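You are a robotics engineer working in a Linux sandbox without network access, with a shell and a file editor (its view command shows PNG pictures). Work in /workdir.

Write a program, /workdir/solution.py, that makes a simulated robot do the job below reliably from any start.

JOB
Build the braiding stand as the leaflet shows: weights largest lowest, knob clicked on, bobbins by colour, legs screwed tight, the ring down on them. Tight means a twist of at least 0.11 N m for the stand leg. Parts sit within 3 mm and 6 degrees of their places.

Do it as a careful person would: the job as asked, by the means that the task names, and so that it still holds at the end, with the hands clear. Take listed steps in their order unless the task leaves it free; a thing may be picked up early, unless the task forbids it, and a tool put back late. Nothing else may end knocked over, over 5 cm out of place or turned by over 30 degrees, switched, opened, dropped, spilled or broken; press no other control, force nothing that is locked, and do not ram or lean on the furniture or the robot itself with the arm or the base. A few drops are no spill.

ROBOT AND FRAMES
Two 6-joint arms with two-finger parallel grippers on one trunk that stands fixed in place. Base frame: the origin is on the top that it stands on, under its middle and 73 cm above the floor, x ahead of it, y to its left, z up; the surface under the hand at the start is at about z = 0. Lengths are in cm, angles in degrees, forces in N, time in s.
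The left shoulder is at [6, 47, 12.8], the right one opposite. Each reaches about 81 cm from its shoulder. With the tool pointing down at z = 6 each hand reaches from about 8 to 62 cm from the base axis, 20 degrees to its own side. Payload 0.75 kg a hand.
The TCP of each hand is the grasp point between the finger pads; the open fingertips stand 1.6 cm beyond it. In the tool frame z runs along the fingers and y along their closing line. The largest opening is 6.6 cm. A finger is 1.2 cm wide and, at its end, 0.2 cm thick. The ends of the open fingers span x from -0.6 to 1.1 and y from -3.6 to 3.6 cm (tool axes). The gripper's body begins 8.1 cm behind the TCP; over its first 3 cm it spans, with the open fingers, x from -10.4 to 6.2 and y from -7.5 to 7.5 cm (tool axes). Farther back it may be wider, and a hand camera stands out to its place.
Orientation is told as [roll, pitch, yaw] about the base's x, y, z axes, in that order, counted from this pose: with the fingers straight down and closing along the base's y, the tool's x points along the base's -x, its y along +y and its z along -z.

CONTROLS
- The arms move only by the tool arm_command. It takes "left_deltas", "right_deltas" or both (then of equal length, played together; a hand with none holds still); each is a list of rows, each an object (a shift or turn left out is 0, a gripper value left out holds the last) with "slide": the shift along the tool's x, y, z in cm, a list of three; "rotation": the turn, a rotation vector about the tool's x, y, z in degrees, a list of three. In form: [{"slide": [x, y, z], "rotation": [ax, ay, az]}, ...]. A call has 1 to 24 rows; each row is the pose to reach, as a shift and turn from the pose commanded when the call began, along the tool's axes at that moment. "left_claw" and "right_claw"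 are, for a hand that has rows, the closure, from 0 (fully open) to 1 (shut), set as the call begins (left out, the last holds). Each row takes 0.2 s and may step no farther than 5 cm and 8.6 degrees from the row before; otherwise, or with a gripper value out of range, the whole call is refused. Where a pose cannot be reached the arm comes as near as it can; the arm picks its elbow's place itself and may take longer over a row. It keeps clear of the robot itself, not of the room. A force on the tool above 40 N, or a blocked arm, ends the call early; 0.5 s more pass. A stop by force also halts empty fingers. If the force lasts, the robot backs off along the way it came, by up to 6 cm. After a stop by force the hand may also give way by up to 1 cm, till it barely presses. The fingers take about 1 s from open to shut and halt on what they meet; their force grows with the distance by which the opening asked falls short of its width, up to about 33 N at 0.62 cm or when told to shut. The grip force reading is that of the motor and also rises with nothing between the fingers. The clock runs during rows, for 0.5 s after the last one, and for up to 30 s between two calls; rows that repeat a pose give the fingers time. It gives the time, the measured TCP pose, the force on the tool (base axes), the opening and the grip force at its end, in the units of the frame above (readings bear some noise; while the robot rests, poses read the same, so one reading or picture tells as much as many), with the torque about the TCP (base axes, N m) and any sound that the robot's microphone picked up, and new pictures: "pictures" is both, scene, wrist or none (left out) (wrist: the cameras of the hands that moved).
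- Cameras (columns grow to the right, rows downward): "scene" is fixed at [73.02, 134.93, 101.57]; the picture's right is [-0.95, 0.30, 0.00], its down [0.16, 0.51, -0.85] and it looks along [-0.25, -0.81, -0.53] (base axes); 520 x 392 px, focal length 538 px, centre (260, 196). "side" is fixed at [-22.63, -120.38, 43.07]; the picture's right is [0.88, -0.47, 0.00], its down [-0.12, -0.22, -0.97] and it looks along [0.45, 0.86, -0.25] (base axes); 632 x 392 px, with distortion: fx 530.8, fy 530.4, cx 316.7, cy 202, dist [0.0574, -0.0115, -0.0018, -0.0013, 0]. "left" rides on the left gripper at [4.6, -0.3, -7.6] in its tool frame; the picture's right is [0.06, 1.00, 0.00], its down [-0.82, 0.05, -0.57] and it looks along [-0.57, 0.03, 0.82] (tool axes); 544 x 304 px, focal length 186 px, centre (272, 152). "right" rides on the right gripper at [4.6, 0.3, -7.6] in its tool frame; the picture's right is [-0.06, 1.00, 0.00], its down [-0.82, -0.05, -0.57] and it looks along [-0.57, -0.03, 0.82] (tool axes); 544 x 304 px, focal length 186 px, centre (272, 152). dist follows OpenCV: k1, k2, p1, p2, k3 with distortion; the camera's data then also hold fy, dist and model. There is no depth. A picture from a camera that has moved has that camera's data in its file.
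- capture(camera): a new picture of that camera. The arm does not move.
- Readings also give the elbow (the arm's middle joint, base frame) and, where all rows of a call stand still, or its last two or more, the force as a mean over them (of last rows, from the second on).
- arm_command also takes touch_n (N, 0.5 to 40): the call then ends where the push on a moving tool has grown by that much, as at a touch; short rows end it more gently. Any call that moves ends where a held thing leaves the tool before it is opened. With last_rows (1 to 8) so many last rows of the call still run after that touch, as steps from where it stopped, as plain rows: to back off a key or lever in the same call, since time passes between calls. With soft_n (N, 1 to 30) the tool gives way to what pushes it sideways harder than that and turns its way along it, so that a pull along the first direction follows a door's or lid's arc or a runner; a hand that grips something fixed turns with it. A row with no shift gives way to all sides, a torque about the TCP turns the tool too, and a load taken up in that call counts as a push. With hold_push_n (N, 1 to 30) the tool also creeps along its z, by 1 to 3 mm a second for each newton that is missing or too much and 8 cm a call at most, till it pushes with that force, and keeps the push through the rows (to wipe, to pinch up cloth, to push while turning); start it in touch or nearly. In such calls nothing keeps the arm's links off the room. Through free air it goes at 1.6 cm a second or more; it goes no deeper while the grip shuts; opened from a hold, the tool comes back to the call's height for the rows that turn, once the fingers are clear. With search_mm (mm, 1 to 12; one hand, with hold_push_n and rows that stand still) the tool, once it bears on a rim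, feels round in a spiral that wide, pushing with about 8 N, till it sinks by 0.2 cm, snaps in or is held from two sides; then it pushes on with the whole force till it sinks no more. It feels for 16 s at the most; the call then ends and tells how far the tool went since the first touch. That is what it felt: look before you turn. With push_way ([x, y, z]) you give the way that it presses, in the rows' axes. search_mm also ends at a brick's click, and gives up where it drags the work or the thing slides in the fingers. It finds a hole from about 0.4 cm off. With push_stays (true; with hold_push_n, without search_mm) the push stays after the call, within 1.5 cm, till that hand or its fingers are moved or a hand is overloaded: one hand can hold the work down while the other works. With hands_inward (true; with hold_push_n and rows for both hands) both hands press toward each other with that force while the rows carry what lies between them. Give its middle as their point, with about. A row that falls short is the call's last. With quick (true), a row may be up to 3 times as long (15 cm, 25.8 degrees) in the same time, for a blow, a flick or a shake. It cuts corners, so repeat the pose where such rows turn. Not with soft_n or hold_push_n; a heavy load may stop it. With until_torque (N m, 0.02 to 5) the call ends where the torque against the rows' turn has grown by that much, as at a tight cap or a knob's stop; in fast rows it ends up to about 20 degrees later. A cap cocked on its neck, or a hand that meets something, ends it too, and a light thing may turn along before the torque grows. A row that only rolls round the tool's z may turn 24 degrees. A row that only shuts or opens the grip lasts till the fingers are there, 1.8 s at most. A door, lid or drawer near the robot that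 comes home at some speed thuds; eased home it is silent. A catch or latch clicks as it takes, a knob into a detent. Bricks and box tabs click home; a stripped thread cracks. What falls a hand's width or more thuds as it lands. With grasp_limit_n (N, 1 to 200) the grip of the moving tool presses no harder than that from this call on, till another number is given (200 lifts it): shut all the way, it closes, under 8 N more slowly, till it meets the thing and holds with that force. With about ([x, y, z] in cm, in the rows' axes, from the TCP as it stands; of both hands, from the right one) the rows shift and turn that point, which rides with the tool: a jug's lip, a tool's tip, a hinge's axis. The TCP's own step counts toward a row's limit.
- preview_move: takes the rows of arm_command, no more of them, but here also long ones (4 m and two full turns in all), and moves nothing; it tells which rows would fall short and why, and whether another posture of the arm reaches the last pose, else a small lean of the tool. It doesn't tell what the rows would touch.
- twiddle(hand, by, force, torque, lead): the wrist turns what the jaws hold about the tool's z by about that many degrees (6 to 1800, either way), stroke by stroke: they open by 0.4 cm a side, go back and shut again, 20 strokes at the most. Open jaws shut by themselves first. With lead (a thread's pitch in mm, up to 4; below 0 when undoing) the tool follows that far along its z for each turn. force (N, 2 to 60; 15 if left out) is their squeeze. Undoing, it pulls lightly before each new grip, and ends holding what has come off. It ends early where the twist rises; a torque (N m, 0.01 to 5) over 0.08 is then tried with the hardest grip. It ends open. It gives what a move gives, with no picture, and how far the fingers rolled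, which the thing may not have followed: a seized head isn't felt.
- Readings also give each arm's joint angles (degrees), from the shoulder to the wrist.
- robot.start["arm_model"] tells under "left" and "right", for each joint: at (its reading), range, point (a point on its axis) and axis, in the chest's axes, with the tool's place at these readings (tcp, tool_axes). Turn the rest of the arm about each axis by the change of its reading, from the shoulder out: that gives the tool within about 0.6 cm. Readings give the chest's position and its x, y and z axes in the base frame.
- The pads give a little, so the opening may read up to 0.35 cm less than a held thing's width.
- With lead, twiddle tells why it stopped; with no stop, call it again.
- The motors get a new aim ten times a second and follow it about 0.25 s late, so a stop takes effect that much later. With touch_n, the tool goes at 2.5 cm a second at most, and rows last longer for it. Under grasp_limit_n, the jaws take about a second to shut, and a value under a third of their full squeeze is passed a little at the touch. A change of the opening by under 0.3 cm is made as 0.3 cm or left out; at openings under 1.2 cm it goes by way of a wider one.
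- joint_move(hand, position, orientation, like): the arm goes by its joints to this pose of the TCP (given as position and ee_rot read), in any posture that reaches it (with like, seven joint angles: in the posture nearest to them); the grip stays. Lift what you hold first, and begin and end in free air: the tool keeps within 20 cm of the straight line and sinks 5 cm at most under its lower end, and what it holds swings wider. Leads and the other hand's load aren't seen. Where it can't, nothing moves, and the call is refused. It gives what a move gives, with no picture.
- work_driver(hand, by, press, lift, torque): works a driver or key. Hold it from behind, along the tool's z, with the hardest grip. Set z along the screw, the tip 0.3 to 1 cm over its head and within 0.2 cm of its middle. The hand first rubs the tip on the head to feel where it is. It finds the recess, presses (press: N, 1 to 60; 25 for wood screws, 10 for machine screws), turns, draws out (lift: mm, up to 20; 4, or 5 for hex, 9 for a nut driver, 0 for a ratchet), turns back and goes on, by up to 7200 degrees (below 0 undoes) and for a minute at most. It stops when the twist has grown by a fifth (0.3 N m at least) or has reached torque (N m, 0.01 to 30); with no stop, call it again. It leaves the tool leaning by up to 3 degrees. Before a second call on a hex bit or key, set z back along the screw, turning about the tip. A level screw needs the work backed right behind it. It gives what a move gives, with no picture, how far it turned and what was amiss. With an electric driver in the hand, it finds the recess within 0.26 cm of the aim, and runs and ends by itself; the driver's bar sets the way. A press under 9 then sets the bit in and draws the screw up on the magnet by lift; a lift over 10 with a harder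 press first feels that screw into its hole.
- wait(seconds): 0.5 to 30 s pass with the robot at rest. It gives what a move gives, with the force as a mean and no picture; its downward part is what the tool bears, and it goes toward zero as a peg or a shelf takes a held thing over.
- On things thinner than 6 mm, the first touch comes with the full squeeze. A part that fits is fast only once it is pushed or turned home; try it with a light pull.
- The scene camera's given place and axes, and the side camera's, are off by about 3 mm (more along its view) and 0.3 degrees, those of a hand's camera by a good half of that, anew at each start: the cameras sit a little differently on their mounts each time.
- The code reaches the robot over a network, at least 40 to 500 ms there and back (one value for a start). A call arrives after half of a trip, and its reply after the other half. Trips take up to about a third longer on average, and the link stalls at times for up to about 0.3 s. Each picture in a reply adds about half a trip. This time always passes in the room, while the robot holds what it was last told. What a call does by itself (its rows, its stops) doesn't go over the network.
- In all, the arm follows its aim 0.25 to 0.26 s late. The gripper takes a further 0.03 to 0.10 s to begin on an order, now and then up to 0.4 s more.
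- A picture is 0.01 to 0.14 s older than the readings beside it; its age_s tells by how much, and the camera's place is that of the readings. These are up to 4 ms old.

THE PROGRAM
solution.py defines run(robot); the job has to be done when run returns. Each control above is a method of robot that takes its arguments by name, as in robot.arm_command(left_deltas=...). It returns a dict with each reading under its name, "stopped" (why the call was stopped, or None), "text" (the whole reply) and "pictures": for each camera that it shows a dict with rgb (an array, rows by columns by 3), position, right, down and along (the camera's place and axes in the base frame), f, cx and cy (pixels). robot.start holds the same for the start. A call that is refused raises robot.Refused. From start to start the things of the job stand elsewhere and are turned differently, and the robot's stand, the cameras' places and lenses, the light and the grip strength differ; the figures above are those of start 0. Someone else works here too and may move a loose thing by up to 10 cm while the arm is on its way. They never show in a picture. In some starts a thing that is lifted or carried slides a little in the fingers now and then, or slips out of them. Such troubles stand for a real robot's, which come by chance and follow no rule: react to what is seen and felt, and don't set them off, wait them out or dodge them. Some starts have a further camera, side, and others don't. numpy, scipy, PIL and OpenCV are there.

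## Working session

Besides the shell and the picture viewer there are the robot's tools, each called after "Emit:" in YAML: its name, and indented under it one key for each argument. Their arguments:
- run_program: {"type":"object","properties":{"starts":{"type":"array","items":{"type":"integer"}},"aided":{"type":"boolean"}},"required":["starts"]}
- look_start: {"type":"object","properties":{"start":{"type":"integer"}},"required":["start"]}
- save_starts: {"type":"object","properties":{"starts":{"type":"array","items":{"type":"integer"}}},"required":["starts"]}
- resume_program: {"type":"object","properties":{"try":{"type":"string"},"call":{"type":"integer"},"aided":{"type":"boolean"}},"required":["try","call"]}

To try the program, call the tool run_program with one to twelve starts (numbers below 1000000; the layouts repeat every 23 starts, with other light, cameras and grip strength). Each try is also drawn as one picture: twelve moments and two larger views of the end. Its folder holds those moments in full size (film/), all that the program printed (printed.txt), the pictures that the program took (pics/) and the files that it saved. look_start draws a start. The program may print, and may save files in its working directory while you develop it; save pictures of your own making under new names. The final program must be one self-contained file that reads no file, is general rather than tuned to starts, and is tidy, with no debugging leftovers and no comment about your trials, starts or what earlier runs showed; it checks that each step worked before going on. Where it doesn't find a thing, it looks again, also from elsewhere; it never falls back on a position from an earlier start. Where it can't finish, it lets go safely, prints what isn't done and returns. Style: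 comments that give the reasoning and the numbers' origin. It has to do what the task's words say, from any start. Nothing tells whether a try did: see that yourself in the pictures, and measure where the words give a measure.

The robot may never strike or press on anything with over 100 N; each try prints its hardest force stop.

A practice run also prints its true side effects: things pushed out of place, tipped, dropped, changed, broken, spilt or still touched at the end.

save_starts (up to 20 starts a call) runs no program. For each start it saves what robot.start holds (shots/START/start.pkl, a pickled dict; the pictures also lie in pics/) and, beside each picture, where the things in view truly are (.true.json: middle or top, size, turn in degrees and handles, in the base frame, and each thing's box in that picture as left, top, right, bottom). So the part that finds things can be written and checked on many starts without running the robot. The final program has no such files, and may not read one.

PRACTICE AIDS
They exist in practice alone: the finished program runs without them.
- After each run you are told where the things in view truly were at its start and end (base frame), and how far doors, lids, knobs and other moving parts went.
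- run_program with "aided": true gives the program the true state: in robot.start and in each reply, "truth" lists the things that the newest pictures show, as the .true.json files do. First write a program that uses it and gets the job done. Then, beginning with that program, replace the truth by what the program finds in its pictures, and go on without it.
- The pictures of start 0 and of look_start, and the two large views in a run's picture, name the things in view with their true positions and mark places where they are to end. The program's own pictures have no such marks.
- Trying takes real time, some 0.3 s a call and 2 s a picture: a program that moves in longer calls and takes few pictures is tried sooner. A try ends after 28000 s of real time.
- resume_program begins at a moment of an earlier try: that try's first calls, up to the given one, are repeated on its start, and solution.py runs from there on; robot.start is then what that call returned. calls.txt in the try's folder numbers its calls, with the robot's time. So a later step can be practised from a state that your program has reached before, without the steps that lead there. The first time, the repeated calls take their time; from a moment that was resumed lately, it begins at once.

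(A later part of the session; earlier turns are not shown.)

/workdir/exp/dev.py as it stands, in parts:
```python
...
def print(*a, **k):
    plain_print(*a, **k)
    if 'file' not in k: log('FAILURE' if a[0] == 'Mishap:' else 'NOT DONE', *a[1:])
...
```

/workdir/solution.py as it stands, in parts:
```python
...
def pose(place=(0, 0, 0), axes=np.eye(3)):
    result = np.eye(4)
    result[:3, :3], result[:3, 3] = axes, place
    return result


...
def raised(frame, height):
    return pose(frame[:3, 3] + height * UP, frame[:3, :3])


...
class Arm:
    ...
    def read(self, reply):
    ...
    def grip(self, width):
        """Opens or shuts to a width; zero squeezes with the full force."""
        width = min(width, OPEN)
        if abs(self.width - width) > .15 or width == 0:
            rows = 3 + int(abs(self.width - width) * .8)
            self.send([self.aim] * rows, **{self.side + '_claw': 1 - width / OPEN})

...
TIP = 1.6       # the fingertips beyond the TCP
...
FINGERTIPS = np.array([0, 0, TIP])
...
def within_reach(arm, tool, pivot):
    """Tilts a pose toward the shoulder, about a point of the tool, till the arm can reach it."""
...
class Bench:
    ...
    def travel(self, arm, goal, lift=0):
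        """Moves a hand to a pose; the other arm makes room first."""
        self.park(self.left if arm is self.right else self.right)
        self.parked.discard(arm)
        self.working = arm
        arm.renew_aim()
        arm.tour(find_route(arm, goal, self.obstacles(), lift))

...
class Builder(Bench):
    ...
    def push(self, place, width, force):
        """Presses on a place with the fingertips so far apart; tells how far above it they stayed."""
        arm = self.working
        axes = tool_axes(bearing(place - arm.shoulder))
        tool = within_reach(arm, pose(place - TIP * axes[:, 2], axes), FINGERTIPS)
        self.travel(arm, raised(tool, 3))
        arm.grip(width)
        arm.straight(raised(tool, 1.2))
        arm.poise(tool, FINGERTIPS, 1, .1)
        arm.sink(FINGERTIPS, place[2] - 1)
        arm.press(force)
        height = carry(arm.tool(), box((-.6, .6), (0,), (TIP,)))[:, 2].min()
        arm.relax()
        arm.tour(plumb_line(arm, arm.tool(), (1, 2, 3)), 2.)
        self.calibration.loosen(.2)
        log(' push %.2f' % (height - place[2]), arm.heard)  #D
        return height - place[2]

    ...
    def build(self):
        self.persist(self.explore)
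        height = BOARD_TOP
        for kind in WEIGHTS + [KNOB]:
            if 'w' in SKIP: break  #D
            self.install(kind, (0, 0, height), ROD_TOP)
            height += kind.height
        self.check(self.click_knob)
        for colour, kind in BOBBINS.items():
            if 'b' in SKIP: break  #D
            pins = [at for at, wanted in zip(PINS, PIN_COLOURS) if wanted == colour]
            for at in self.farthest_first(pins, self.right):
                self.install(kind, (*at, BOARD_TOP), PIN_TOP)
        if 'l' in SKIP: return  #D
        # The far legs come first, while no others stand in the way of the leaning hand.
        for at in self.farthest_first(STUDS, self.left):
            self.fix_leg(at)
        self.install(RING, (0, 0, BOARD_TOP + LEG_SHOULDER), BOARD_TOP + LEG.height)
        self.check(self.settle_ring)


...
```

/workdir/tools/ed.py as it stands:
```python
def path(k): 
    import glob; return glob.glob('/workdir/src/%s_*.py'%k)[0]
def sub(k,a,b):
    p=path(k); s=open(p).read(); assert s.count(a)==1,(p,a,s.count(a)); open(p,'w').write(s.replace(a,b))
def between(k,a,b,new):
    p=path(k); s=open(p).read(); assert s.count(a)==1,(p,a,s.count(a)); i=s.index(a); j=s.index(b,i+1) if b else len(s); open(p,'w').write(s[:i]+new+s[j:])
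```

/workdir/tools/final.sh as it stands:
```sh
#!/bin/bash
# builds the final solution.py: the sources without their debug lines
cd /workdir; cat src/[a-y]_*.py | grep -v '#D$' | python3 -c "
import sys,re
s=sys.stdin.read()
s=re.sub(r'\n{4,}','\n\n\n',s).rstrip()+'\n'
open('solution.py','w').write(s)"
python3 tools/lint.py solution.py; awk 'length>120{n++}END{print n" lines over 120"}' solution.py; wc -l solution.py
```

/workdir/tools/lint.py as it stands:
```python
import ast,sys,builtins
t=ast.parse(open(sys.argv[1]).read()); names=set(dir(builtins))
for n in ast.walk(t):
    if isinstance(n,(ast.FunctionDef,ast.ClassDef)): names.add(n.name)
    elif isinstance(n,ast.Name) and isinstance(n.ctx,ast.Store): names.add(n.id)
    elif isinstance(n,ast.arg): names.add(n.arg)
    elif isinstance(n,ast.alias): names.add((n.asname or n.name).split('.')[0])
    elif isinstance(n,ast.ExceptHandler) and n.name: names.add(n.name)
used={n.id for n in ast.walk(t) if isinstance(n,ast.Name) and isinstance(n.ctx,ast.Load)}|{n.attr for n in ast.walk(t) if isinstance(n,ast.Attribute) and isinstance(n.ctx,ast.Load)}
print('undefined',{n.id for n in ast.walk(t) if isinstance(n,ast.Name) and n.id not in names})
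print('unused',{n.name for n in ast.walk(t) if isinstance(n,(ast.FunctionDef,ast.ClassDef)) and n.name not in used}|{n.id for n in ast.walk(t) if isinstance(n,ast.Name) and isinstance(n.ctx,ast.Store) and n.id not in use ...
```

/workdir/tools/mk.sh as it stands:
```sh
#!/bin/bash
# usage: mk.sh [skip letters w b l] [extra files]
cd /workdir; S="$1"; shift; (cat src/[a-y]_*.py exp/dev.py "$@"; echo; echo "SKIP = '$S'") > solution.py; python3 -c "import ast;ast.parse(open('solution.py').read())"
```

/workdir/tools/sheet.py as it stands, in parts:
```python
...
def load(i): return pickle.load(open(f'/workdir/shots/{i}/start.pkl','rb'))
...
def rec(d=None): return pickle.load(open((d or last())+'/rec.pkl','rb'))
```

```bash
cd /workdir && cat src/h_bench.py; cat tools/st.py; ls -d *052* 2>/dev/null; ls
```

```text
# ---------------------------------------------------------------- what lies where

SURE = .66      # from afar, true parts are mostly worth more than this and false ones less


class Part:
    """A loose part that is thought to lie at a frame; `worth` is how sure that is."""

    def __init__(self, kind, frame, worth, views=()):
        self.kind, self.frame, self.worth = kind, frame, worth
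        self.views = views      # that showed it fallen; a single one leaves its tilt and height in doubt
        heights = carry(frame, kind.points)[:, 2]
        self.place, self.top = np.r_[kind.middle(frame)[:2], heights.min()], heights.max()
        self.stands = tilt_of(frame) < 8 and (self.place[2] < .8 or kind is LEG)    # as it was laid out
        slant, half = norm(frame[:2, 2]), max(0, kind.height / 2 - kind.radius)
        self.cylinders = np.array([(*(self.place + along * frame[:3, 2])[:2], kind.radius * (1 + slant / 4), self.top)
                                   for along in np.linspace(-half, half, 1 + int(2 * half * slant))])

    def overlaps(self, other):
        """Whether both cannot be true; what has fallen may well lie on or against something."""
        radii = self.kind.radius, other.kind.radius
        return norm((self.place - other.place)[:2]) < (sum(radii) - .3 if self.stands and other.stands else max(radii))

    def repeats(self, other):
        return self.kind is other.kind and self.overlaps(other)


class Bench:
    """The robot's picture of the table, and the moves that keep it up to date."""

    def __init__(self, robot):
        self.left, self.right = self.arms = Arm(robot, 'left'), Arm(robot, 'right')
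        self.calibration = Calibration(self.arms)
        self.loose = []             # Parts; the less sure ones may overlap others
        self.refuted = []           # Parts that a close look or a grip did not bear out
        self.leads = {}             # for each kind, where one of them has last gone astray
        self.effort = 0             # how often the table was searched for the part that is next
        self.seated = []            # (kind, place in the base's frame)
        self.rack = []              # obstacles that stay when the legs have left it
        self.room = self.strangers = np.zeros((0, 4))
        self.margin = 0             # added around the room and the robot after a hand was stopped
        self.ceiling = 17           # the hands stay above this till the table has been surveyed
        self.refound = False        # whether the base was found anew with the present part in the hand
        self.parked, self.working = set(), self.left

    @property
    def base(self):
        return self.calibration.base

    @property
    def missing(self):
        return KIT[len(self.seated):]

    def refute(self, part):
        self.refuted.append(part)
        self.leads[part.kind] = part.place

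    def refutations(self, part):
        return sum(other.kind is part.kind and norm(other.place - part.place) < 1 for other in self.refuted)

    def credit(self, part):
        """How sure a part is; less so if its spot looks more like something else, or has misled before."""
        rival = any(other.worth > part.worth and other.overlaps(part) for other in self.loose)
        return min(part.worth, .8) - .12 * rival - .15 * self.refutations(part)

    def sure_parts(self, kind):
        """The loose parts of a kind that can be counted on; no more than the kit has left."""
        parts = [part for part in self.loose if part.kind is kind and self.credit(part) > SURE]
        return sorted(parts, key=lambda part: -part.worth)[:self.missing.count(kind)]

    def on_base(self, cylinders):
        return np.array([(*carry(self.base, (x, y, 0))[:2], radius, top) for x, y, radius, top in cylinders])

    def stand(self):
        """Cylinders for all that rises from the board."""
        return self.on_base([(0, 0, .4, ROD_TOP)] + [(*at, .25, PIN_TOP) for at in PINS]
                            + [(*at, .4, STUD_TOP) for at in STUDS]
                            + [(*seat[:2], kind.radius, seat[2] + kind.height) for kind, seat in self.seated])

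    def obstacles(self, without=None):
        """All that a hand must keep clear of, but for the part that it is after."""
        solid = [without] if without else []
        for part in sorted(self.loose, key=lambda part: -part.worth):
            if part.worth > .55 and not any(part.overlaps(other) for other in solid):
                solid.append(part)
        loose = [part.cylinders for part in solid]
        strangers = self.strangers[clearance(self.strangers, np.vstack(loose + [ROBOT])) > 2]
        # The board counts as 0.3 cm lower than it is, since the fingertips have to work just over it.
        rim = [rot_z(90 * k)[:2, :2] @ (BOARD - 1, along) for k in range(4) for along in np.arange(-10.5, 10, 1.5)]
        board = self.on_base([(*at, 1, BOARD_TOP - .3) for at in rim] + [(0, 0, BOARD, BOARD_TOP - .3)])
        unseen = [(0, 0, 999, self.ceiling)] if self.ceiling else []
        return np.vstack([np.vstack([ROBOT, self.room]) + (0, 0, self.margin, 0), board, self.stand(), strangers,
                          *loose[bool(without):], *self.rack, *unseen])

    def travel(self, arm, goal, lift=0):
        """Moves a hand to a pose; the other arm makes room first."""
        self.park(self.left if arm is self.right else self.right)
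        self.parked.discard(arm)
        self.working = arm
        arm.renew_aim()
        arm.tour(find_route(arm, goal, self.obstacles(), lift))

    def park(self, arm):
        """Puts a hand high in front of its own shoulder."""
        if arm not in self.parked:
            self.working = arm
            arm.renew_aim()
            arm.tour(find_route(arm, pose(arm.shoulder + (28, 0, 16), tool_axes(0)), self.obstacles(), 2))
            self.parked.add(arm)

    def views_of(self, arm, aims, distance):
        """Pictures of the table around each (x, y, yaw) that the arm can look at."""
        views = []
        for x, y, yaw in aims:
            tool = gaze(arm, np.array([x, y, 0.]), distance, yaw)
            if tool is not None and crowding(tool, hand_points(OPEN), self.obstacles()) < BLOCKED / 2:
                self.travel(arm, tool)
                if not arm.load:
                    arm.grip(OPEN)
                views.append(arm.look())
        return views

    def find_base(self, arm, doubt, known=True):
        """Finds the board from high up, looking first where it was last seen or in the table's middle."""
        x, y = self.base[:2, 3] if known else (30, 4)
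        yaw = bearing(np.array([x, y, 0]) - arm.shoulder)
        for shift in ((0, 0), (-8, 0), (0, 12), (0, -12), (10, 0), (0, 26), (0, -26)):
            for view in self.views_of(arm, [(x + shift[0], y + shift[1], yaw)], 44):
                place, score = (match_wood([view], BOARD_TOP, board_shape, range(0, 90, 3)) or [(None, 0)])[0]
                log('board', place, '%.2f' % score)  #D
                if score < (.35 if known else .6):
                    continue
                if known:       # the board looks alike at each quarter turn
                    place[2] = self.calibration.state[32] + wrap(place[2] - self.calibration.state[32], 90)
                    self.calibration.loosen(doubt)
                else:
                    self.calibration.set_base(place, doubt)
                start = inverse(view.camera) @ pose((*place[:2], 0), rot_z(place[2]))
                if self.calibration.observe(view, base_pieces(self.seated), start=start):
                    return view
        raise Failure('the base was not found')

    def calibrate(self, arm):
        """Looks at the base from the postures in which the arm will work on it."""
        centre = self.base[:3, 3]
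        yaw = bearing(centre - arm.shoulder)
        views, postures = [], ((8, 22, 0, 0), (4, 15, 0, 0), (5, 14, 0, 65), (5, 14, 0, -65), (8, 12, 30, 0))
        for back, height, lean, twist in postures:
            tool = pose(centre - back * heading(yaw) + height * UP, tool_axes(yaw + twist, lean))
            for _ in range(30):
                if arm.margin(tool) < 5:
                    tool[:3, 3] -= heading(yaw)
                elif crowding(tool, hand_points(OPEN), self.obstacles()) > 0:
                    tool[2, 3] += 1
            self.travel(arm, tool)
            views.append(arm.look())
            self.calibration.observe(views[-1], base_pieces())
        return views

    def find_triangle(self, views):
        """Turns the base's frame so that the red triangle, 10.5 cm from the rod, lies on its -y side."""
        redness = []
        for quarter in range(4):
            patch = carry(self.base @ pose(axes=rot_z(90 * quarter)), grid(BOARD_TOP, (-2, 2.1), (-10.9, -9.8), .2))
            steps = []
            for view in views:
                colours, seen = view.colours(patch)
                if seen.all():
                    red = (colours @ REDDER).mean(1)
                    steps.append(red[8:13].mean() - max(red[:4].mean(), red[-4:].mean()))
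            redness.append(np.median(steps) if steps else 0)
        log('triangle', np.array(redness))  #D
        if max(redness) < .1:
            raise Failure('the triangle on the base was not found')
        self.calibration.state[32] += 90 * np.argmax(redness)

    def on_table(self, place):
        """False for the base, and for the leaflet with its pictures of the parts."""
        return abs(carry(inverse(self.base), place)).max() > BOARD and clearance(place[None], self.room)[0] > 0

    def note(self, part):
        """Enters a part that was seen beyond doubt in place of all that it overlaps."""
        self.loose = [other for other in self.loose if not other.overlaps(part)] + [part]

    def note_small_parts(self, views):
        """Tells anew which weights, knobs and bobbins stand on what the views show of the table."""
        def outdated(part):     # it takes the sight of bare table to strike off a part that was sure
            middle = part.kind.middle(part.frame)
            return any(new.worth > SURE and new.repeats(part) for new in fresh) or any(
                view.has_in_sight(middle, part.kind.radius) and (self.credit(part) < SURE or view.is_bare(middle))
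                for view in views)

        fresh = [Part(kind, pose(place), worth) for worth, kind, place in find_parts(views)]
        self.loose = [part for part in self.loose if part.kind in (LEG, RING) or not outdated(part)]
        for part in fresh:
            if part.worth > .4 and self.on_table(part.place) and not any(map(part.repeats, self.loose)):
                self.loose.append(part)

    def note_fallen(self, views, kind):
        """Looks among the things that are not accounted for for a part that may lie in any way."""
        sure = [part for other in set(self.missing) for part in self.sure_parts(other)]
        placed = [(part.kind, part.frame) for part in sure] + [(k, self.base @ pose(seat)) for k, seat in self.seated]
        for view, (other, frame) in product(views, placed):
            view.hide(other, frame, 2)
        known = np.vstack([ROBOT, self.stand(), self.room, self.strangers, *self.rack]
                          + [part.cylinders for part in sure])
        found = []
        for place in strays(views, self.base, known)[:10]:
            fit = self.fit_loose(views, kind, place)
            if fit and worth_of(kind, fit) > .55:
                part = Part(kind, kind.settled(fit.frame), worth_of(kind, fit), views)
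                log('  stray', part.place, '%.2f %d %.0f' % (fit.share(), fit.count, tilt_of(fit.frame)))  #D
                if not any(map(part.overlaps, sure)):
                    found.append((self.credit(part) + .3 * fit.share(), part))
        if found:
            self.note(max(found, key=lambda item: item[0])[1])

    def fit_loose(self, views, kind, place, hints=()):
        """Fits a part that may have fallen; it can only be propped up beside something else."""
        others = [part.cylinders for part in self.loose if part.worth > SURE and norm((part.place - place)[:2]) > 1.5]
        from_rim = abs(abs(carry(inverse(self.base), place))[:2].max() - BOARD)
        room = min(from_rim, clearance(place[None], np.vstack([self.stand(), self.room, *self.rack, *others]))[0])
        return fit_fallen(views, kind, place, self.base, room < max(kind.radius, kind.height / 2) + 1, hints)

    def note_legs(self, views):
        self.loose = [part for part in self.loose if part.kind is not LEG]
        legs = [(place, worth) for place, worth in find_legs(views) if self.on_table(place)]
        if self.ceiling:        # as long as nothing has been touched, the legs show where the rack is
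            self.rack = [(*place[:2], *size) for place, _ in legs for size in ((2.8, RACK_TOP), (.4, RACK_TOP + 2.5))]
        for place, worth in legs:
            racked = clearance(place[None], np.reshape(self.rack, (-1, 4)))[0] < -1
            self.loose.append(Part(LEG, pose(place + racked * RACK_TOP * UP), worth))

    def note_ring(self, views):
        self.loose = [part for part in self.loose if part.kind is not RING]
        frame = find_ring(views, self.base)
        if frame is not None:
            self.loose.append(Part(RING, frame, 1))

    def survey_left(self, distance=42):
        return self.views_of(self.left, [(42, 28, 0), (28, 28, 0), (14, 28, 0), (20, 28, -45), (22, 36, -90),
                                         (22, 22, -90)], distance)

    def survey_right(self, distance=35):
        """Two sweeps at right angles; the strips are 0.4 of the distance wide and overlap."""
        step = distance / 3.5
        return self.views_of(self.right, [(33, y, 90) for y in np.arange(4, -50, -step)]
                             + [(x, -26, 0) for x in np.arange(58, 2, -step)], distance)

    def explore(self):
        """Calibrates both arms on the base and finds everything on the table."""
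        base_views = [self.find_base(self.left, 5, known=False)]
        left_views = self.survey_left()
        self.note_legs(left_views)
        self.ceiling = 5        # with the legs known, only low parts are left to find
        base_views += self.calibrate(self.left)
        base_views += [self.find_base(self.right, .05)] + self.calibrate(self.right)
        self.find_triangle(base_views + left_views)
        self.ceiling = 17
        views = self.survey_right()
        self.note_legs(left_views)      # once more, with the finished calibration
        self.note_ring(left_views)
        self.note_small_parts(views + left_views)
        self.ceiling = None
        known = np.vstack([self.obstacles(), (*self.base[:2, 3], BOARD, 0)])
        self.room, self.strangers = find_clutter(views + left_views, known)
        self.loose = [part for part in self.loose if self.on_table(part.place)]
        # What resembles a part of which enough were found is something else, also when one goes astray.
        for kind in set(KIT):
            sure = self.sure_parts(kind)
            if len(sure) == KIT.count(kind):
                self.refuted += [part for part in self.loose if part.kind is kind and not any(map(part.repeats, sure))]
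        show_world(self)  #D

    def views_around(self, place):
        """Four views from different sides of the table within some 15 cm of a place."""
        arm = min(self.arms, key=lambda arm: norm(place - arm.shoulder))
        yaw = bearing(place - arm.shoulder)
        return self.views_of(arm, [(*(place + along * heading(yaw))[:2], yaw + twist)
                                   for along, twist in ((-7, 0), (0, 60), (0, -60), (7, 0))], 30)

    def search_for(self, kind, near, effort):
        """Looks for a part again: around where it was, then on the board, then all over the table."""
        large = kind in (LEG, RING)
        views = self.views_around(near) if near is not None else []
        if effort > 0 or near is None:
            views += self.views_around(self.base[:3, 3])
        if effort > 1 or large:
            wide = self.survey_left(42 - 2 * effort)
            self.note_legs(wide)
            views += wide
        if effort > large:
            views += self.survey_right(35 if effort < 3 else 26)
        self.note_small_parts(views)
        if effort > 1 or large:
            self.note_ring(views)
        if kind is not RING and len(self.sure_parts(kind)) < self.missing.count(kind):
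            self.note_fallen(views, kind)
        show_world(self)  #D


import sys,re,glob,numpy as np
# per run: one line with calls per step, pecks, failures
for d in sorted(sum([glob.glob('/workdir/runs/%s*'%a) for a in sys.argv[1:]],[])):
    L=open(d+'/log.txt').read().split('\n'); out=[]; cur=None
    for l in L:
        w=l.split()
        if len(w)<2 or not w[0].isdigit(): continue
        if w[1] in('INSTALL','TIGHTEN','DONE','NOT'):
            if cur: out.append('%s%d%s'%(cur[0],int(w[0])-cur[1],cur[2]))
            cur=[(w[2][:3] if w[1]=='INSTALL' else 'T'),int(w[0]),''] if w[1] in('INSTALL','TIGHTEN') else None
        elif cur:
            if w[1]=='missed': cur[2]+='x'
            if w[1]=='FAILURE': cur[2]+='F'
            if w[1]=='world': cur[2]+='S'
            if w[1] in('left','right'): cur[2]+=w[1][0].upper()
    print(d.split('/')[-1],' '.join(out),'|',' '.join(x[5:] for x in L[-3:] if 'DONE' in x or 'real' in x))
    for l in L:
        if 'FAILURE' in l or 'crack' in l or 'thud' in l or 'Error' in l or ('** stopped' in l and 'torque grew' not in l and 'snap' not in l): print('    ',l[:150])
src_052
exp
final_034.py
final_035.py
final_043.py
old
pics
runs
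shots
solution.py
src
src_031
src_032
src_034
src_035
src_039
src_042
src_052
start0
tools
view
```

```bash
cd /workdir && python3 - <<'E'
exec(open('tools/ed.py').read())
sub('i','''        tool = within_reach(arm, pose(place - TIP * axes[:, 2], axes), FINGERTIPS)
        self.travel(arm, raised(tool, 3))
        arm.grip(width)
''','''        # The hand leans as much as it must to reach the highest of its poses, and then keeps that lean.
        over = within_reach(arm, raised(pose(place - TIP * axes[:, 2], axes), 2.5), FINGERTIPS)
        tool = raised(over, -2.5)
        self.travel(arm, over)
        arm.grip(width)
''')
E
tools/mk.sh 'wb' && sed -i 's/^        self.check(self.click_knob)/        pass/' solution.py && tail -3 solution.py; ls runs | tail -15; cat exp/dev.py | head -80
```

```text
        log('real %.0f cpu %.0f' % (time.time() - t0, time.process_time())); REC.dump(states=STATES)

SKIP = 'wb'
051_start381
051_start385
051_start392
052_start189
052_start314
052_start322
052_start327
052_start330
052_start336
052_start341
052_start362
052_start365
052_start366
052_start377
052_start40

# ================================================================ development only
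import pickle, time, traceback
np.set_printoptions(precision=2, suppress=True, linewidth=200)
LOG = open('log.txt', 'w') if 'NOLOG' not in globals() else None
REC = None
def log(*a):
    if LOG: print('%4d' % (len(REC.calls) if REC else 0), *a, file=LOG, flush=True)
class Recorder:
    def __init__(s, robot):
        s.robot, s.start, s.Refused, s.calls = robot, robot.start, robot.Refused, []
    def __getattr__(s, name):
        f = getattr(s.robot, name)
        def call(**kw):
            r = f(**kw); slim = dict(r)
            if r.get('pictures'):
                slim['pictures'] = {k: {**p, 'rgb': cv2.imencode('.png', p['rgb'], [cv2.IMWRITE_PNG_COMPRESSION, 1])[1]} for k, p in r['pictures'].items()}
            s.calls.append((name, kw, slim))
            if r.get('stopped') or r.get('heard'): log('** stopped:', r.get('stopped'), 'heard:', r.get('heard'))
            return r
        return call
    def dump(s, **more):
        pickle.dump(dict(start=s.start, calls=s.calls, **more), open('rec.pkl', 'wb'))
STATES = {}
def shot(view, tag, *models, s=2):
    if not LOG: return
    o = cv2.resize(view.rgb, None, fx=s, fy=s, interpolation=cv2.INTER_CUBIC)
    for frame, pieces in models:
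        for p in pieces:
            c = carry(frame, in_front(frame, p.corners))
            if len(c) < 3: continue
            h = cv2.convexHull(view.pixels(c).astype(np.float32))
            cv2.polylines(o, [(((h + .5) * s - .5).clip(-3e4, 3e4) * 16).astype(np.int32)], True, (0, 0, 255), 1, cv2.LINE_AA, 4)
    cv2.imwrite('s%04d_%s.jpg' % (len(REC.calls), tag), o[..., ::-1], [cv2.IMWRITE_JPEG_QUALITY, 90])
    import copy
    STATES[len(REC.calls)] = dict(state=BUILDER.calibration.state.copy(), spread=BUILDER.calibration.spread.copy(), held=view.arm.held, load=view.arm.load and view.arm.load.name, seated=[(k.name, p) for k, p in BUILDER.seated])
def show_world(b):
    if not LOG: return
    o = np.full((800, 560, 3), 255, np.uint8); f = lambda p: (int(60 + p[0] * 6), int(370 - p[1] * 6))
    for x, y, r, t in sorted(b.obstacles().tolist(), key=lambda c: c[3]):
        if r < 100: cv2.circle(o, f((x, y)), max(1, int(r * 6)), (int(max(0, 230 - t * 8)),) * 3, -1)
    for p in b.loose:
        if p.worth > .5: cv2.putText(o, '%s%.0f' % (p.kind.name[:3], p.worth * 100), f(p.place), 0, .4, (0, 0, 255))
    cv2.imwrite('s%04d_world.jpg' % len(REC.calls), o)
    log('world', [(p.kind.name, p.place.round(1).tolist(), round(float(p.worth), 2)) for p in b.loose if p.worth > .55])
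plain_run, plain_init, plain_print = run, Builder.__init__, print
def noted_init(s, robot):
    global BUILDER
    BUILDER = s; plain_init(s, robot)
Builder.__init__ = noted_init
def print(*a, **k):
    plain_print(*a, **k)
    if 'file' not in k: log('FAILURE' if a[0] == 'Mishap:' else 'NOT DONE', *a[1:])
def run(robot):
    global REC
    REC = Recorder(robot); t0 = time.time()
    try:
        plain_run(REC); log('DONE')
    except Exception:
        log(traceback.format_exc()); plain_print(traceback.format_exc()[-400:])
    finally:
        log('real %.0f cpu %.0f' % (time.time() - t0, time.process_time())); REC.dump(states=STATES)
```

Emit:
run_program:
  starts: [341,322,149,162,167]

```text
start 341: the program ran to its end; ended at 890 s after 457 calls; force stops 0; side effects: none; picture: runs/053_start341/film.png
truly, at the start (base frame, cm): braiding stand base middle [36.9, -0.7, 4.1], turned -84.0 degrees; largest counterweight middle [48.3, -43.9, 0.6], turned 176.0 degrees; large counterweight middle [11.7, -2.5, 0.6], turned 30.0 degrees; small counterweight middle [47.9, -23.9, 0.6], turned 167.0 degrees; smallest counterweight middle [40.1, -44.6, 0.6], turned 72.0 degrees; braiding bobbin middle [38.8, -25.6, 1.8], turned -100.0 degrees; braiding bobbin middle [23.2, -37.8, 1.8], turned 55.0 degrees; braiding bobbin middle [14.9, -10.6, 1.8], turned -137.0 degrees; braiding bobbin middle [21.7, -24.3, 1.8], turned 2.0 degrees; braiding bobbin middle [37.1, -35.2, 1.8], turned 114.0 degrees; braiding bobbin middle [12.3, -26.1, 1.8], turned 174.0 degrees; braiding bobbin middle [30.8, -35.4, 1.8], turned -76.0 degrees; braiding bobbin middle [30.9, -20.0, 1.8], turned -85.0 degrees; top ring middle [40.1, 31.3, 0.8], turned 107.0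 degrees; weight knob middle [56.4, -30.9, 1.1], turned 13.0 degrees; stand leg middle [24.4, 33.5, 8.7], turned -109.0 degrees
truly, at the end (base frame, cm): braiding stand base middle [36.1, -0.7, 4.1], turned -87.0 degrees; largest counterweight middle [48.3, -43.9, 0.6], turned 176.0 degrees; large counterweight middle [11.7, -2.5, 0.6], turned 30.0 degrees; small counterweight middle [47.9, -23.9, 0.6], turned 167.0 degrees; smallest counterweight middle [40.1, -44.6, 0.6], turned 72.0 degrees; braiding bobbin middle [38.8, -25.6, 1.8], turned -100.0 degrees; braiding bobbin middle [23.2, -37.8, 1.8], turned 55.0 degrees; braiding bobbin middle [14.9, -10.6, 1.8], turned -137.0 degrees; braiding bobbin middle [21.7, -24.3, 1.8], turned 2.0 degrees; braiding bobbin middle [37.1, -35.2, 1.8], turned 114.0 degrees; braiding bobbin middle [12.3, -26.1, 1.8], turned 174.0 degrees; braiding bobbin middle [30.8, -35.4, 1.8], turned -76.0 degrees; braiding bobbin middle [30.9, -20.0, 1.8], turned -85.0 degrees; top ring middle [36.1, -0.7, 16.0], turned 4.0 degrees; weight knob middle [56.4, -30.9, 1.1], turned 13.0 degrees; stand leg middle [40.3, -4.5, 9.5], turned -101.0 degrees

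start 322: the program ran to its end; ended at 856 s after 480 calls; force stops 0; side effects: none; picture: runs/053_start322/film.png
truly, at the start (base frame, cm): braiding stand base middle [36.2, -2.0, 4.1], turned -83.0 degrees; largest counterweight middle [44.3, -38.5, 0.6], turned -36.0 degrees; large counterweight middle [53.6, -28.7, 0.6], turned -22.0 degrees; small counterweight middle [25.0, -34.1, 0.6], turned -127.0 degrees; smallest counterweight middle [31.5, -47.4, 0.6], turned 113.0 degrees; braiding bobbin middle [42.1, -19.8, 1.8], turned -119.0 degrees; braiding bobbin middle [23.2, -46.2, 1.8], turned -7.0 degrees; braiding bobbin middle [11.7, -11.2, 1.8], turned 109.0 degrees; braiding bobbin middle [35.5, -34.9, 1.8], turned -150.0 degrees; braiding bobbin middle [25.9, -40.5, 1.8], turned 104.0 degrees; braiding bobbin middle [13.2, -22.5, 1.8], turned -109.0 degrees; braiding bobbin middle [23.3, -25.1, 1.8], turned 32.0 degrees; braiding bobbin middle [34.1, -19.7, 1.8], turned -63.0 degrees; top ring middle [39.9, 26.7, 0.8], turned -68.0 degrees; weight knob middle [47.3, -27.9, 1.1], turned -88.0 degrees; stand leg middle [19.1, 31.9, 8.7], turned -105.0 degrees
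truly, at the end (base frame, cm): braiding stand base middle [35.6, -2.2, 4.1], turned -83.0 degrees; largest counterweight middle [44.3, -38.5, 0.6], turned -36.0 degrees; large counterweight middle [53.6, -28.7, 0.6], turned -22.0 degrees; small counterweight middle [25.0, -34.1, 0.6], turned -127.0 degrees; smallest counterweight middle [31.5, -47.4, 0.6], turned 113.0 degrees; braiding bobbin middle [42.1, -19.8, 1.8], turned -119.0 degrees; braiding bobbin middle [23.2, -46.2, 1.8], turned -7.0 degrees; braiding bobbin middle [11.7, -11.2, 1.8], turned 109.0 degrees; braiding bobbin middle [35.5, -34.9, 1.8], turned -150.0 degrees; braiding bobbin middle [25.9, -40.5, 1.8], turned 104.0 degrees; braiding bobbin middle [13.2, -22.5, 1.8], turned -109.0 degrees; braiding bobbin middle [23.3, -25.1, 1.8], turned 32.0 degrees; braiding bobbin middle [34.1, -19.7, 1.8], turned -63.0 degrees; top ring middle [35.6, -2.2, 16.0], turned -173.0 degrees; weight knob middle [47.3, -27.9, 1.1], turned -88.0 degrees; stand leg middle [40.0, -5.7, 9.5], turned -98.0 degrees

start 149: the program ran to its end; ended at 874 s after 449 calls; force stops 0; side effects: none; picture: runs/053_start149/film.png
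truly, at the start (base frame, cm): braiding stand base middle [33.2, -0.1, 4.1], turned -3.0 degrees; largest counterweight middle [40.2, -45.9, 0.6], turned 83.0 degrees; large counterweight middle [38.6, -30.2, 0.6], turned 19.0 degrees; small counterweight middle [20.2, -17.7, 0.6], turned -89.0 degrees; smallest counterweight middle [42.8, -20.1, 0.6], turned -76.0 degrees; braiding bobbin middle [27.1, -29.3, 1.8], turned -100.0 degrees; braiding bobbin middle [20.1, -42.1, 1.8], turned -52.0 degrees; braiding bobbin middle [26.0, -19.1, 1.8], turned -142.0 degrees; braiding bobbin middle [32.5, -32.5, 1.8], turned -87.0 degrees; braiding bobbin middle [26.8, -35.7, 1.8], turned -154.0 degrees; braiding bobbin middle [8.3, -22.9, 1.8], turned -45.0 degrees; braiding bobbin middle [21.3, -25.3, 1.8], turned 87.0 degrees; braiding bobbin middle [32.6, -20.6, 1.8], turned -55.0 degrees; top ring middle [41.0, 24.0, 0.8], turned -70.0 degrees; weight knob middle [50.7, -30.2, 1.1], turned -151.0 degrees; stand leg middle [20.9, 36.0, 8.7], turned -74.0 degrees
truly, at the end (base frame, cm): braiding stand base middle [33.0, -0.6, 4.1], turned -6.0 degrees; largest counterweight middle [40.2, -45.9, 0.6], turned 83.0 degrees; large counterweight middle [38.6, -30.2, 0.6], turned 19.0 degrees; small counterweight middle [20.2, -17.7, 0.6], turned -89.0 degrees; smallest counterweight middle [42.8, -20.1, 0.6], turned -76.0 degrees; braiding bobbin middle [27.1, -29.3, 1.8], turned -100.0 degrees; braiding bobbin middle [20.1, -42.1, 1.8], turned -52.0 degrees; braiding bobbin middle [26.0, -19.1, 1.8], turned -142.0 degrees; braiding bobbin middle [32.5, -32.5, 1.8], turned -87.0 degrees; braiding bobbin middle [26.8, -35.7, 1.8], turned -154.0 degrees; braiding bobbin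 middle [8.3, -22.9, 1.8], turned -45.0 degrees; braiding bobbin middle [21.3, -25.3, 1.8], turned 87.0 degrees; braiding bobbin middle [32.6, -20.6, 1.8], turned -55.0 degrees; top ring middle [33.0, -0.7, 16.0], turned 174.0 degrees; weight knob middle [50.7, -30.2, 1.1], turned -151.0 degrees; stand leg middle [36.6, -5.1, 9.5], turned -111.0 degrees

start 162: the program ran to its end; ended at 876 s after 448 calls; force stops 0; side effects: none; picture: runs/053_start162/film.png
truly, at the start (base frame, cm): braiding stand base middle [32.8, -0.6, 4.1], turned -93.0 degrees; largest counterweight middle [44.3, -42.6, 0.6], turned -160.0 degrees; large counterweight middle [13.1, -27.7, 0.6], turned 27.0 degrees; small counterweight middle [38.5, -19.0, 0.6], turned 79.0 degrees; smallest counterweight middle [47.3, -31.1, 0.6], turned 140.0 degrees; braiding bobbin middle [41.9, -26.9, 1.8], turned -81.0 degrees; braiding bobbin middle [25.3, -43.6, 1.8], turned 114.0 degrees; braiding bobbin middle [25.7, -18.6, 1.8], turned -17.0 degrees; braiding bobbin middle [34.3, -31.7, 1.8], turned -115.0 degrees; braiding bobbin middle [32.3, -38.0, 1.8], turned 38.0 degrees; braiding bobbin middle [16.1, -21.1, 1.8], turned -99.0 degrees; braiding bobbin middle [27.2, -26.5, 1.8], turned -75.0 degrees; braiding bobbin middle [31.8, -20.1, 1.8], turned 72.0 degrees; top ring middle [37.0, 28.4, 0.8], turned -105.0 degrees; weight knob middle [59.1, -32.8, 1.1], turned 48.0 degrees; stand leg middle [20.6, 35.6, 8.7], turned -100.0 degrees
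truly, at the end (base frame, cm): braiding stand base middle [31.9, -0.5, 4.1], turned -97.0 degrees; largest counterweight middle [44.3, -42.6, 0.6], turned -160.0 degrees; large counterweight middle [13.1, -27.7, 0.6], turned 27.0 degrees; small counterweight middle [38.5, -19.0, 0.6], turned 79.0 degrees; smallest counterweight middle [47.3, -31.1, 0.6], turned 140.0 degrees; braiding bobbin middle [41.9, -26.9, 1.8], turned -81.0 degrees; braiding bobbin middle [25.3, -43.6, 1.8], turned 114.0 degrees; braiding bobbin middle [25.7, -18.6, 1.8], turned -17.0 degrees; braiding bobbin middle [34.3, -31.7, 1.8], turned -115.0 degrees; braiding bobbin middle [32.3, -38.0, 1.8], turned 38.0 degrees; braiding bobbin middle [16.1, -21.1, 1.8], turned -99.0 degrees; braiding bobbin middle [27.2, -26.5, 1.8], turned -75.0 degrees; braiding bobbin middle [31.8, -20.1, 1.8], turned 72.0 degrees; top ring middle [31.9, -0.6, 16.0], turned -97.0 degrees; weight knob middle [59.1, -32.8, 1.1], turned 48.0 degrees; stand leg middle [35.4, -5.0, 9.5], turned -110.0 degrees

start 167: the program ran to its end; ended at 828 s after 463 calls; force stops 0; side effects: none; picture: runs/053_start167/film.png
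truly, at the start (base frame, cm): braiding stand base middle [34.0, -1.0, 4.1], turned -90.0 degrees; largest counterweight middle [40.3, -45.5, 0.6], turned 36.0 degrees; large counterweight middle [39.6, -20.9, 0.6], turned -101.0 degrees; small counterweight middle [8.1, -7.7, 0.6], turned -25.0 degrees; smallest counterweight middle [40.1, -28.5, 0.6], turned 21.0 degrees; braiding bobbin middle [28.4, -26.4, 1.8], turned 11.0 degrees; braiding bobbin middle [15.0, -31.9, 1.8], turned 100.0 degrees; braiding bobbin middle [15.7, -8.5, 1.8], turned 86.0 degrees; braiding bobbin middle [38.7, -38.3, 1.8], turned 98.0 degrees; braiding bobbin middle [24.7, -42.5, 1.8], turned 60.0 degrees; braiding bobbin middle [19.7, -17.6, 1.8], turned 4.0 degrees; braiding bobbin middle [22.3, -30.0, 1.8], turned 67.0 degrees; braiding bobbin middle [26.4, -17.6, 1.8], turned 149.0 degrees; top ring middle [40.5, 24.4, 0.8], turned -75.0 degrees; weight knob middle [52.3, -33.6, 1.1], turned 116.0 degrees; stand leg middle [20.7, 37.6, 8.7], turned -74.0 degrees
truly, at the end (base frame, cm): braiding stand base middle [33.5, -1.4, 4.1], turned -90.0 degrees; largest counterweight middle [40.3, -45.5, 0.6], turned 36.0 degrees; large counterweight middle [39.6, -20.9, 0.6], turned -101.0 degrees; small counterweight middle [8.1, -7.7, 0.6], turned -25.0 degrees; smallest counterweight middle [40.1, -28.5, 0.6], turned 21.0 degrees; braiding bobbin middle [28.4, -26.4, 1.8], turned 11.0 degrees; braiding bobbin middle [15.0, -31.9, 1.8], turned 100.0 degrees; braiding bobbin middle [15.7, -8.5, 1.8], turned 86.0 degrees; braiding bobbin middle [38.7, -38.3, 1.8], turned 98.0 degrees; braiding bobbin middle [24.7, -42.5, 1.8], turned 60.0 degrees; braiding bobbin middle [19.7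, -17.6, 1.8], turned 4.0 degrees; braiding bobbin middle [22.3, -30.0, 1.8], turned 67.0 degrees; braiding bobbin middle [26.4, -17.6, 1.8], turned 149.0 degrees; top ring middle [33.5, -1.4, 16.0], turned 180.0 degrees; weight knob middle [52.3, -33.6, 1.1], turned 116.0 degrees; stand leg middle [37.5, -5.4, 9.5], turned -104.0 degrees
```

```bash
cd /workdir && python3 tools/st.py 053 && for d in runs/053*; do echo $d; grep -E " push " $d/log.txt; done; cat tools/env.py; python3 - <<'E'
import pickle,glob,numpy as np
for d in sorted(glob.glob('/workdir/runs/053*')):
    r=pickle.load(open(d+'/rec.pkl','rb'))
    q=[(i,c[2]['left_joint angles'][3],c[2]['right_joint angles'][3]) for i,c in enumerate(r['calls']) if 'left_joint angles' in c[2]]
    q=np.array(q); 
    print(d[-12:], 'min left elbow last 30', q[-30:,1].min(), 'overall', q[:,1].min(), q[q[:,1].argmin(),0], len(r['calls']), 'right', q[:,2].min())
E
```

```text
053_start149 leg33L T51 leg44Lx T49 leg32L T44 leg30L T45 rin57L | DONE real 360 cpu 57
053_start162 leg52Lxx T48 leg33L T45 leg33L T44 leg30L T44 rin55L | DONE real 354 cpu 53
053_start167 leg30L T47 leg51Lxx T48 leg41Lx T48 leg39Lx T46 rin49L | DONE real 350 cpu 57
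053_start322 leg51Lxx T48 leg40Lx T47 leg36L T50 leg45Lx T49 rin50L | DONE real 356 cpu 58
053_start341 leg32L T55 leg30L T46 leg31L T57 leg27L T59 rin56L | DONE real 355 cpu 55
runs/053_start149
 447  push -0.17 
runs/053_start162
 446  push -0.05 
runs/053_start167
 461  push 0.09 
runs/053_start322
 478  push 0.04 
runs/053_start341
 455  push -0.05 
import sys,glob,time; sys.path[:0]=['/workdir/tools']
from sheet import *
_last=last; tile=grid
for f in sorted(glob.glob('/workdir/src/[a-y]_*.py')): exec(compile(open(f).read(),f,'exec'))
def log(*a): pass
def shot(*a,**k): pass
def show_world(*a): pass
np.set_printoptions(precision=2,suppress=True,linewidth=200)
def draw(v,frame,pieces,s=2,o=None,col=(0,0,255)):
    o=up(v.rgb,s) if o is None else o
    for p in pieces:
        c=carry(frame,in_front(frame,p.corners))
        if len(c)<3: continue
        h=cv2.convexHull(v.pixels(c).astype(np.float32))
        cv2.polylines(o,[(((h+.5)*s-.5).clip(-3e4,3e4)*16).astype(np.int32)],True,col,1,cv2.LINE_AA,4)
    return o
class Stub:
    def __init__(s,start): s.start=start
def views_of(d):
    """(index, picture, last readings) of every capture in a recorded run"""
    r=rec(d); arms={k:Arm(Stub(r['start']),k) for k in ('left','right')}; out=[]
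    for i,(n,kw,rp) in enumerate(r['calls']):
        if n=='capture' and kw['camera'] in arms:
            a=arms[kw['camera']]; p=dict(pic(rp)); p['rgb']=cv2.imdecode(p['rgb'],1)
            a.q=a.refined(a.q,camera_pose(p)@inverse(a.mount)); v=View(p,a); v.i=i; v.truth=rp.get('truth'); out.append(v)
        elif 'left_position' in rp:
            for a in arms.values(): a.read(rp)
    return r,arms,out
def survey(d):
    r,arms,vs=views_of(d); C=Calibration([arms['left'],arms['right']]); tags={i:t for t,i in r['tags'] if t!='state'}
    C.state[:]=r['tags'][-1][1]
    for v in vs: v.tag=tags.get(v.i,'cal')
    return r,C,vs

KINDS={k.name:k for k in WEIGHTS+[KNOB,LEG,RING]+list(BOBBINS.values())}
def shots_of(d):
    """views of a full run that have a recorded state: (view, calibration at that time, seated)"""
    r=rec(d); arms={k:Arm(Stub(r['start']),k) for k in ('left','right')}; C=Calibration([arms['left'],arms['right']]); tags={int(f.split('/')[-1][1:5]):f.split('_')[-1][:-4] for f in glob.glob(d+'/s[0-9]*.jpg')}
    for i,(n,kw,rp) in enumerate(r['calls']):
        if n=='capture' and i+1 in r['states']:
            st=r['states'][i+1]; C.state[:]=st['state']; C.spread=st['spread'].copy(); a=arms[kw['camera']]; p=dict(pic(rp)); p['rgb']=cv2.imdecode(p['rgb'],1)
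            a.load=KINDS.get(st['load']); a.held=st['held']
            a.q=a.refined(a.q,camera_pose(p)@inverse(a.mount)); v=View(p,a); v.i=i+1; v.tag=tags.get(i+1); yield v,C,[(KINDS[k],x) for k,x in st['seated']]
        elif 'left_position' in rp:
            for a in arms.values(): a.read(rp)
053_start149 min left elbow last 30 28.3 overall 26.4 273.0 449 right 32.0
053_start162 min left elbow last 30 26.8 overall 26.8 430.0 448 right 29.3
053_start167 min left elbow last 30 27.4 overall 25.7 191.0 463 right 29.3
053_start322 min left elbow last 30 29.8 overall 26.8 114.0 480 right 25.3
053_start341 min left elbow last 30 26.8 overall 24.4 315.0 457 right 29.5
```

```bash
cd /workdir && rm -rf src_053 && cp -r src src_053 && tools/final.sh && cp solution.py final_053.py && grep -n -E "log\(|shot\(|SKIP|#D|open\(|pickle" solution.py
```

```text
undefined set()
unused {'_', '__init__', 'run'}
 lines over 120
2180 solution.py
455:        self.log = np.log(self.rgb.astype(np.float32) + 10)     # the offset tames noise in the dark
1035:    glare = (tints @ BRIGHT > .15) | (tints[:, 0] + view.table[0] > np.log(235))
1133:        sunlit = plain & (tints @ BRIGHT > .05) | ((tints + view.table).max(2) > np.log(240))
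```

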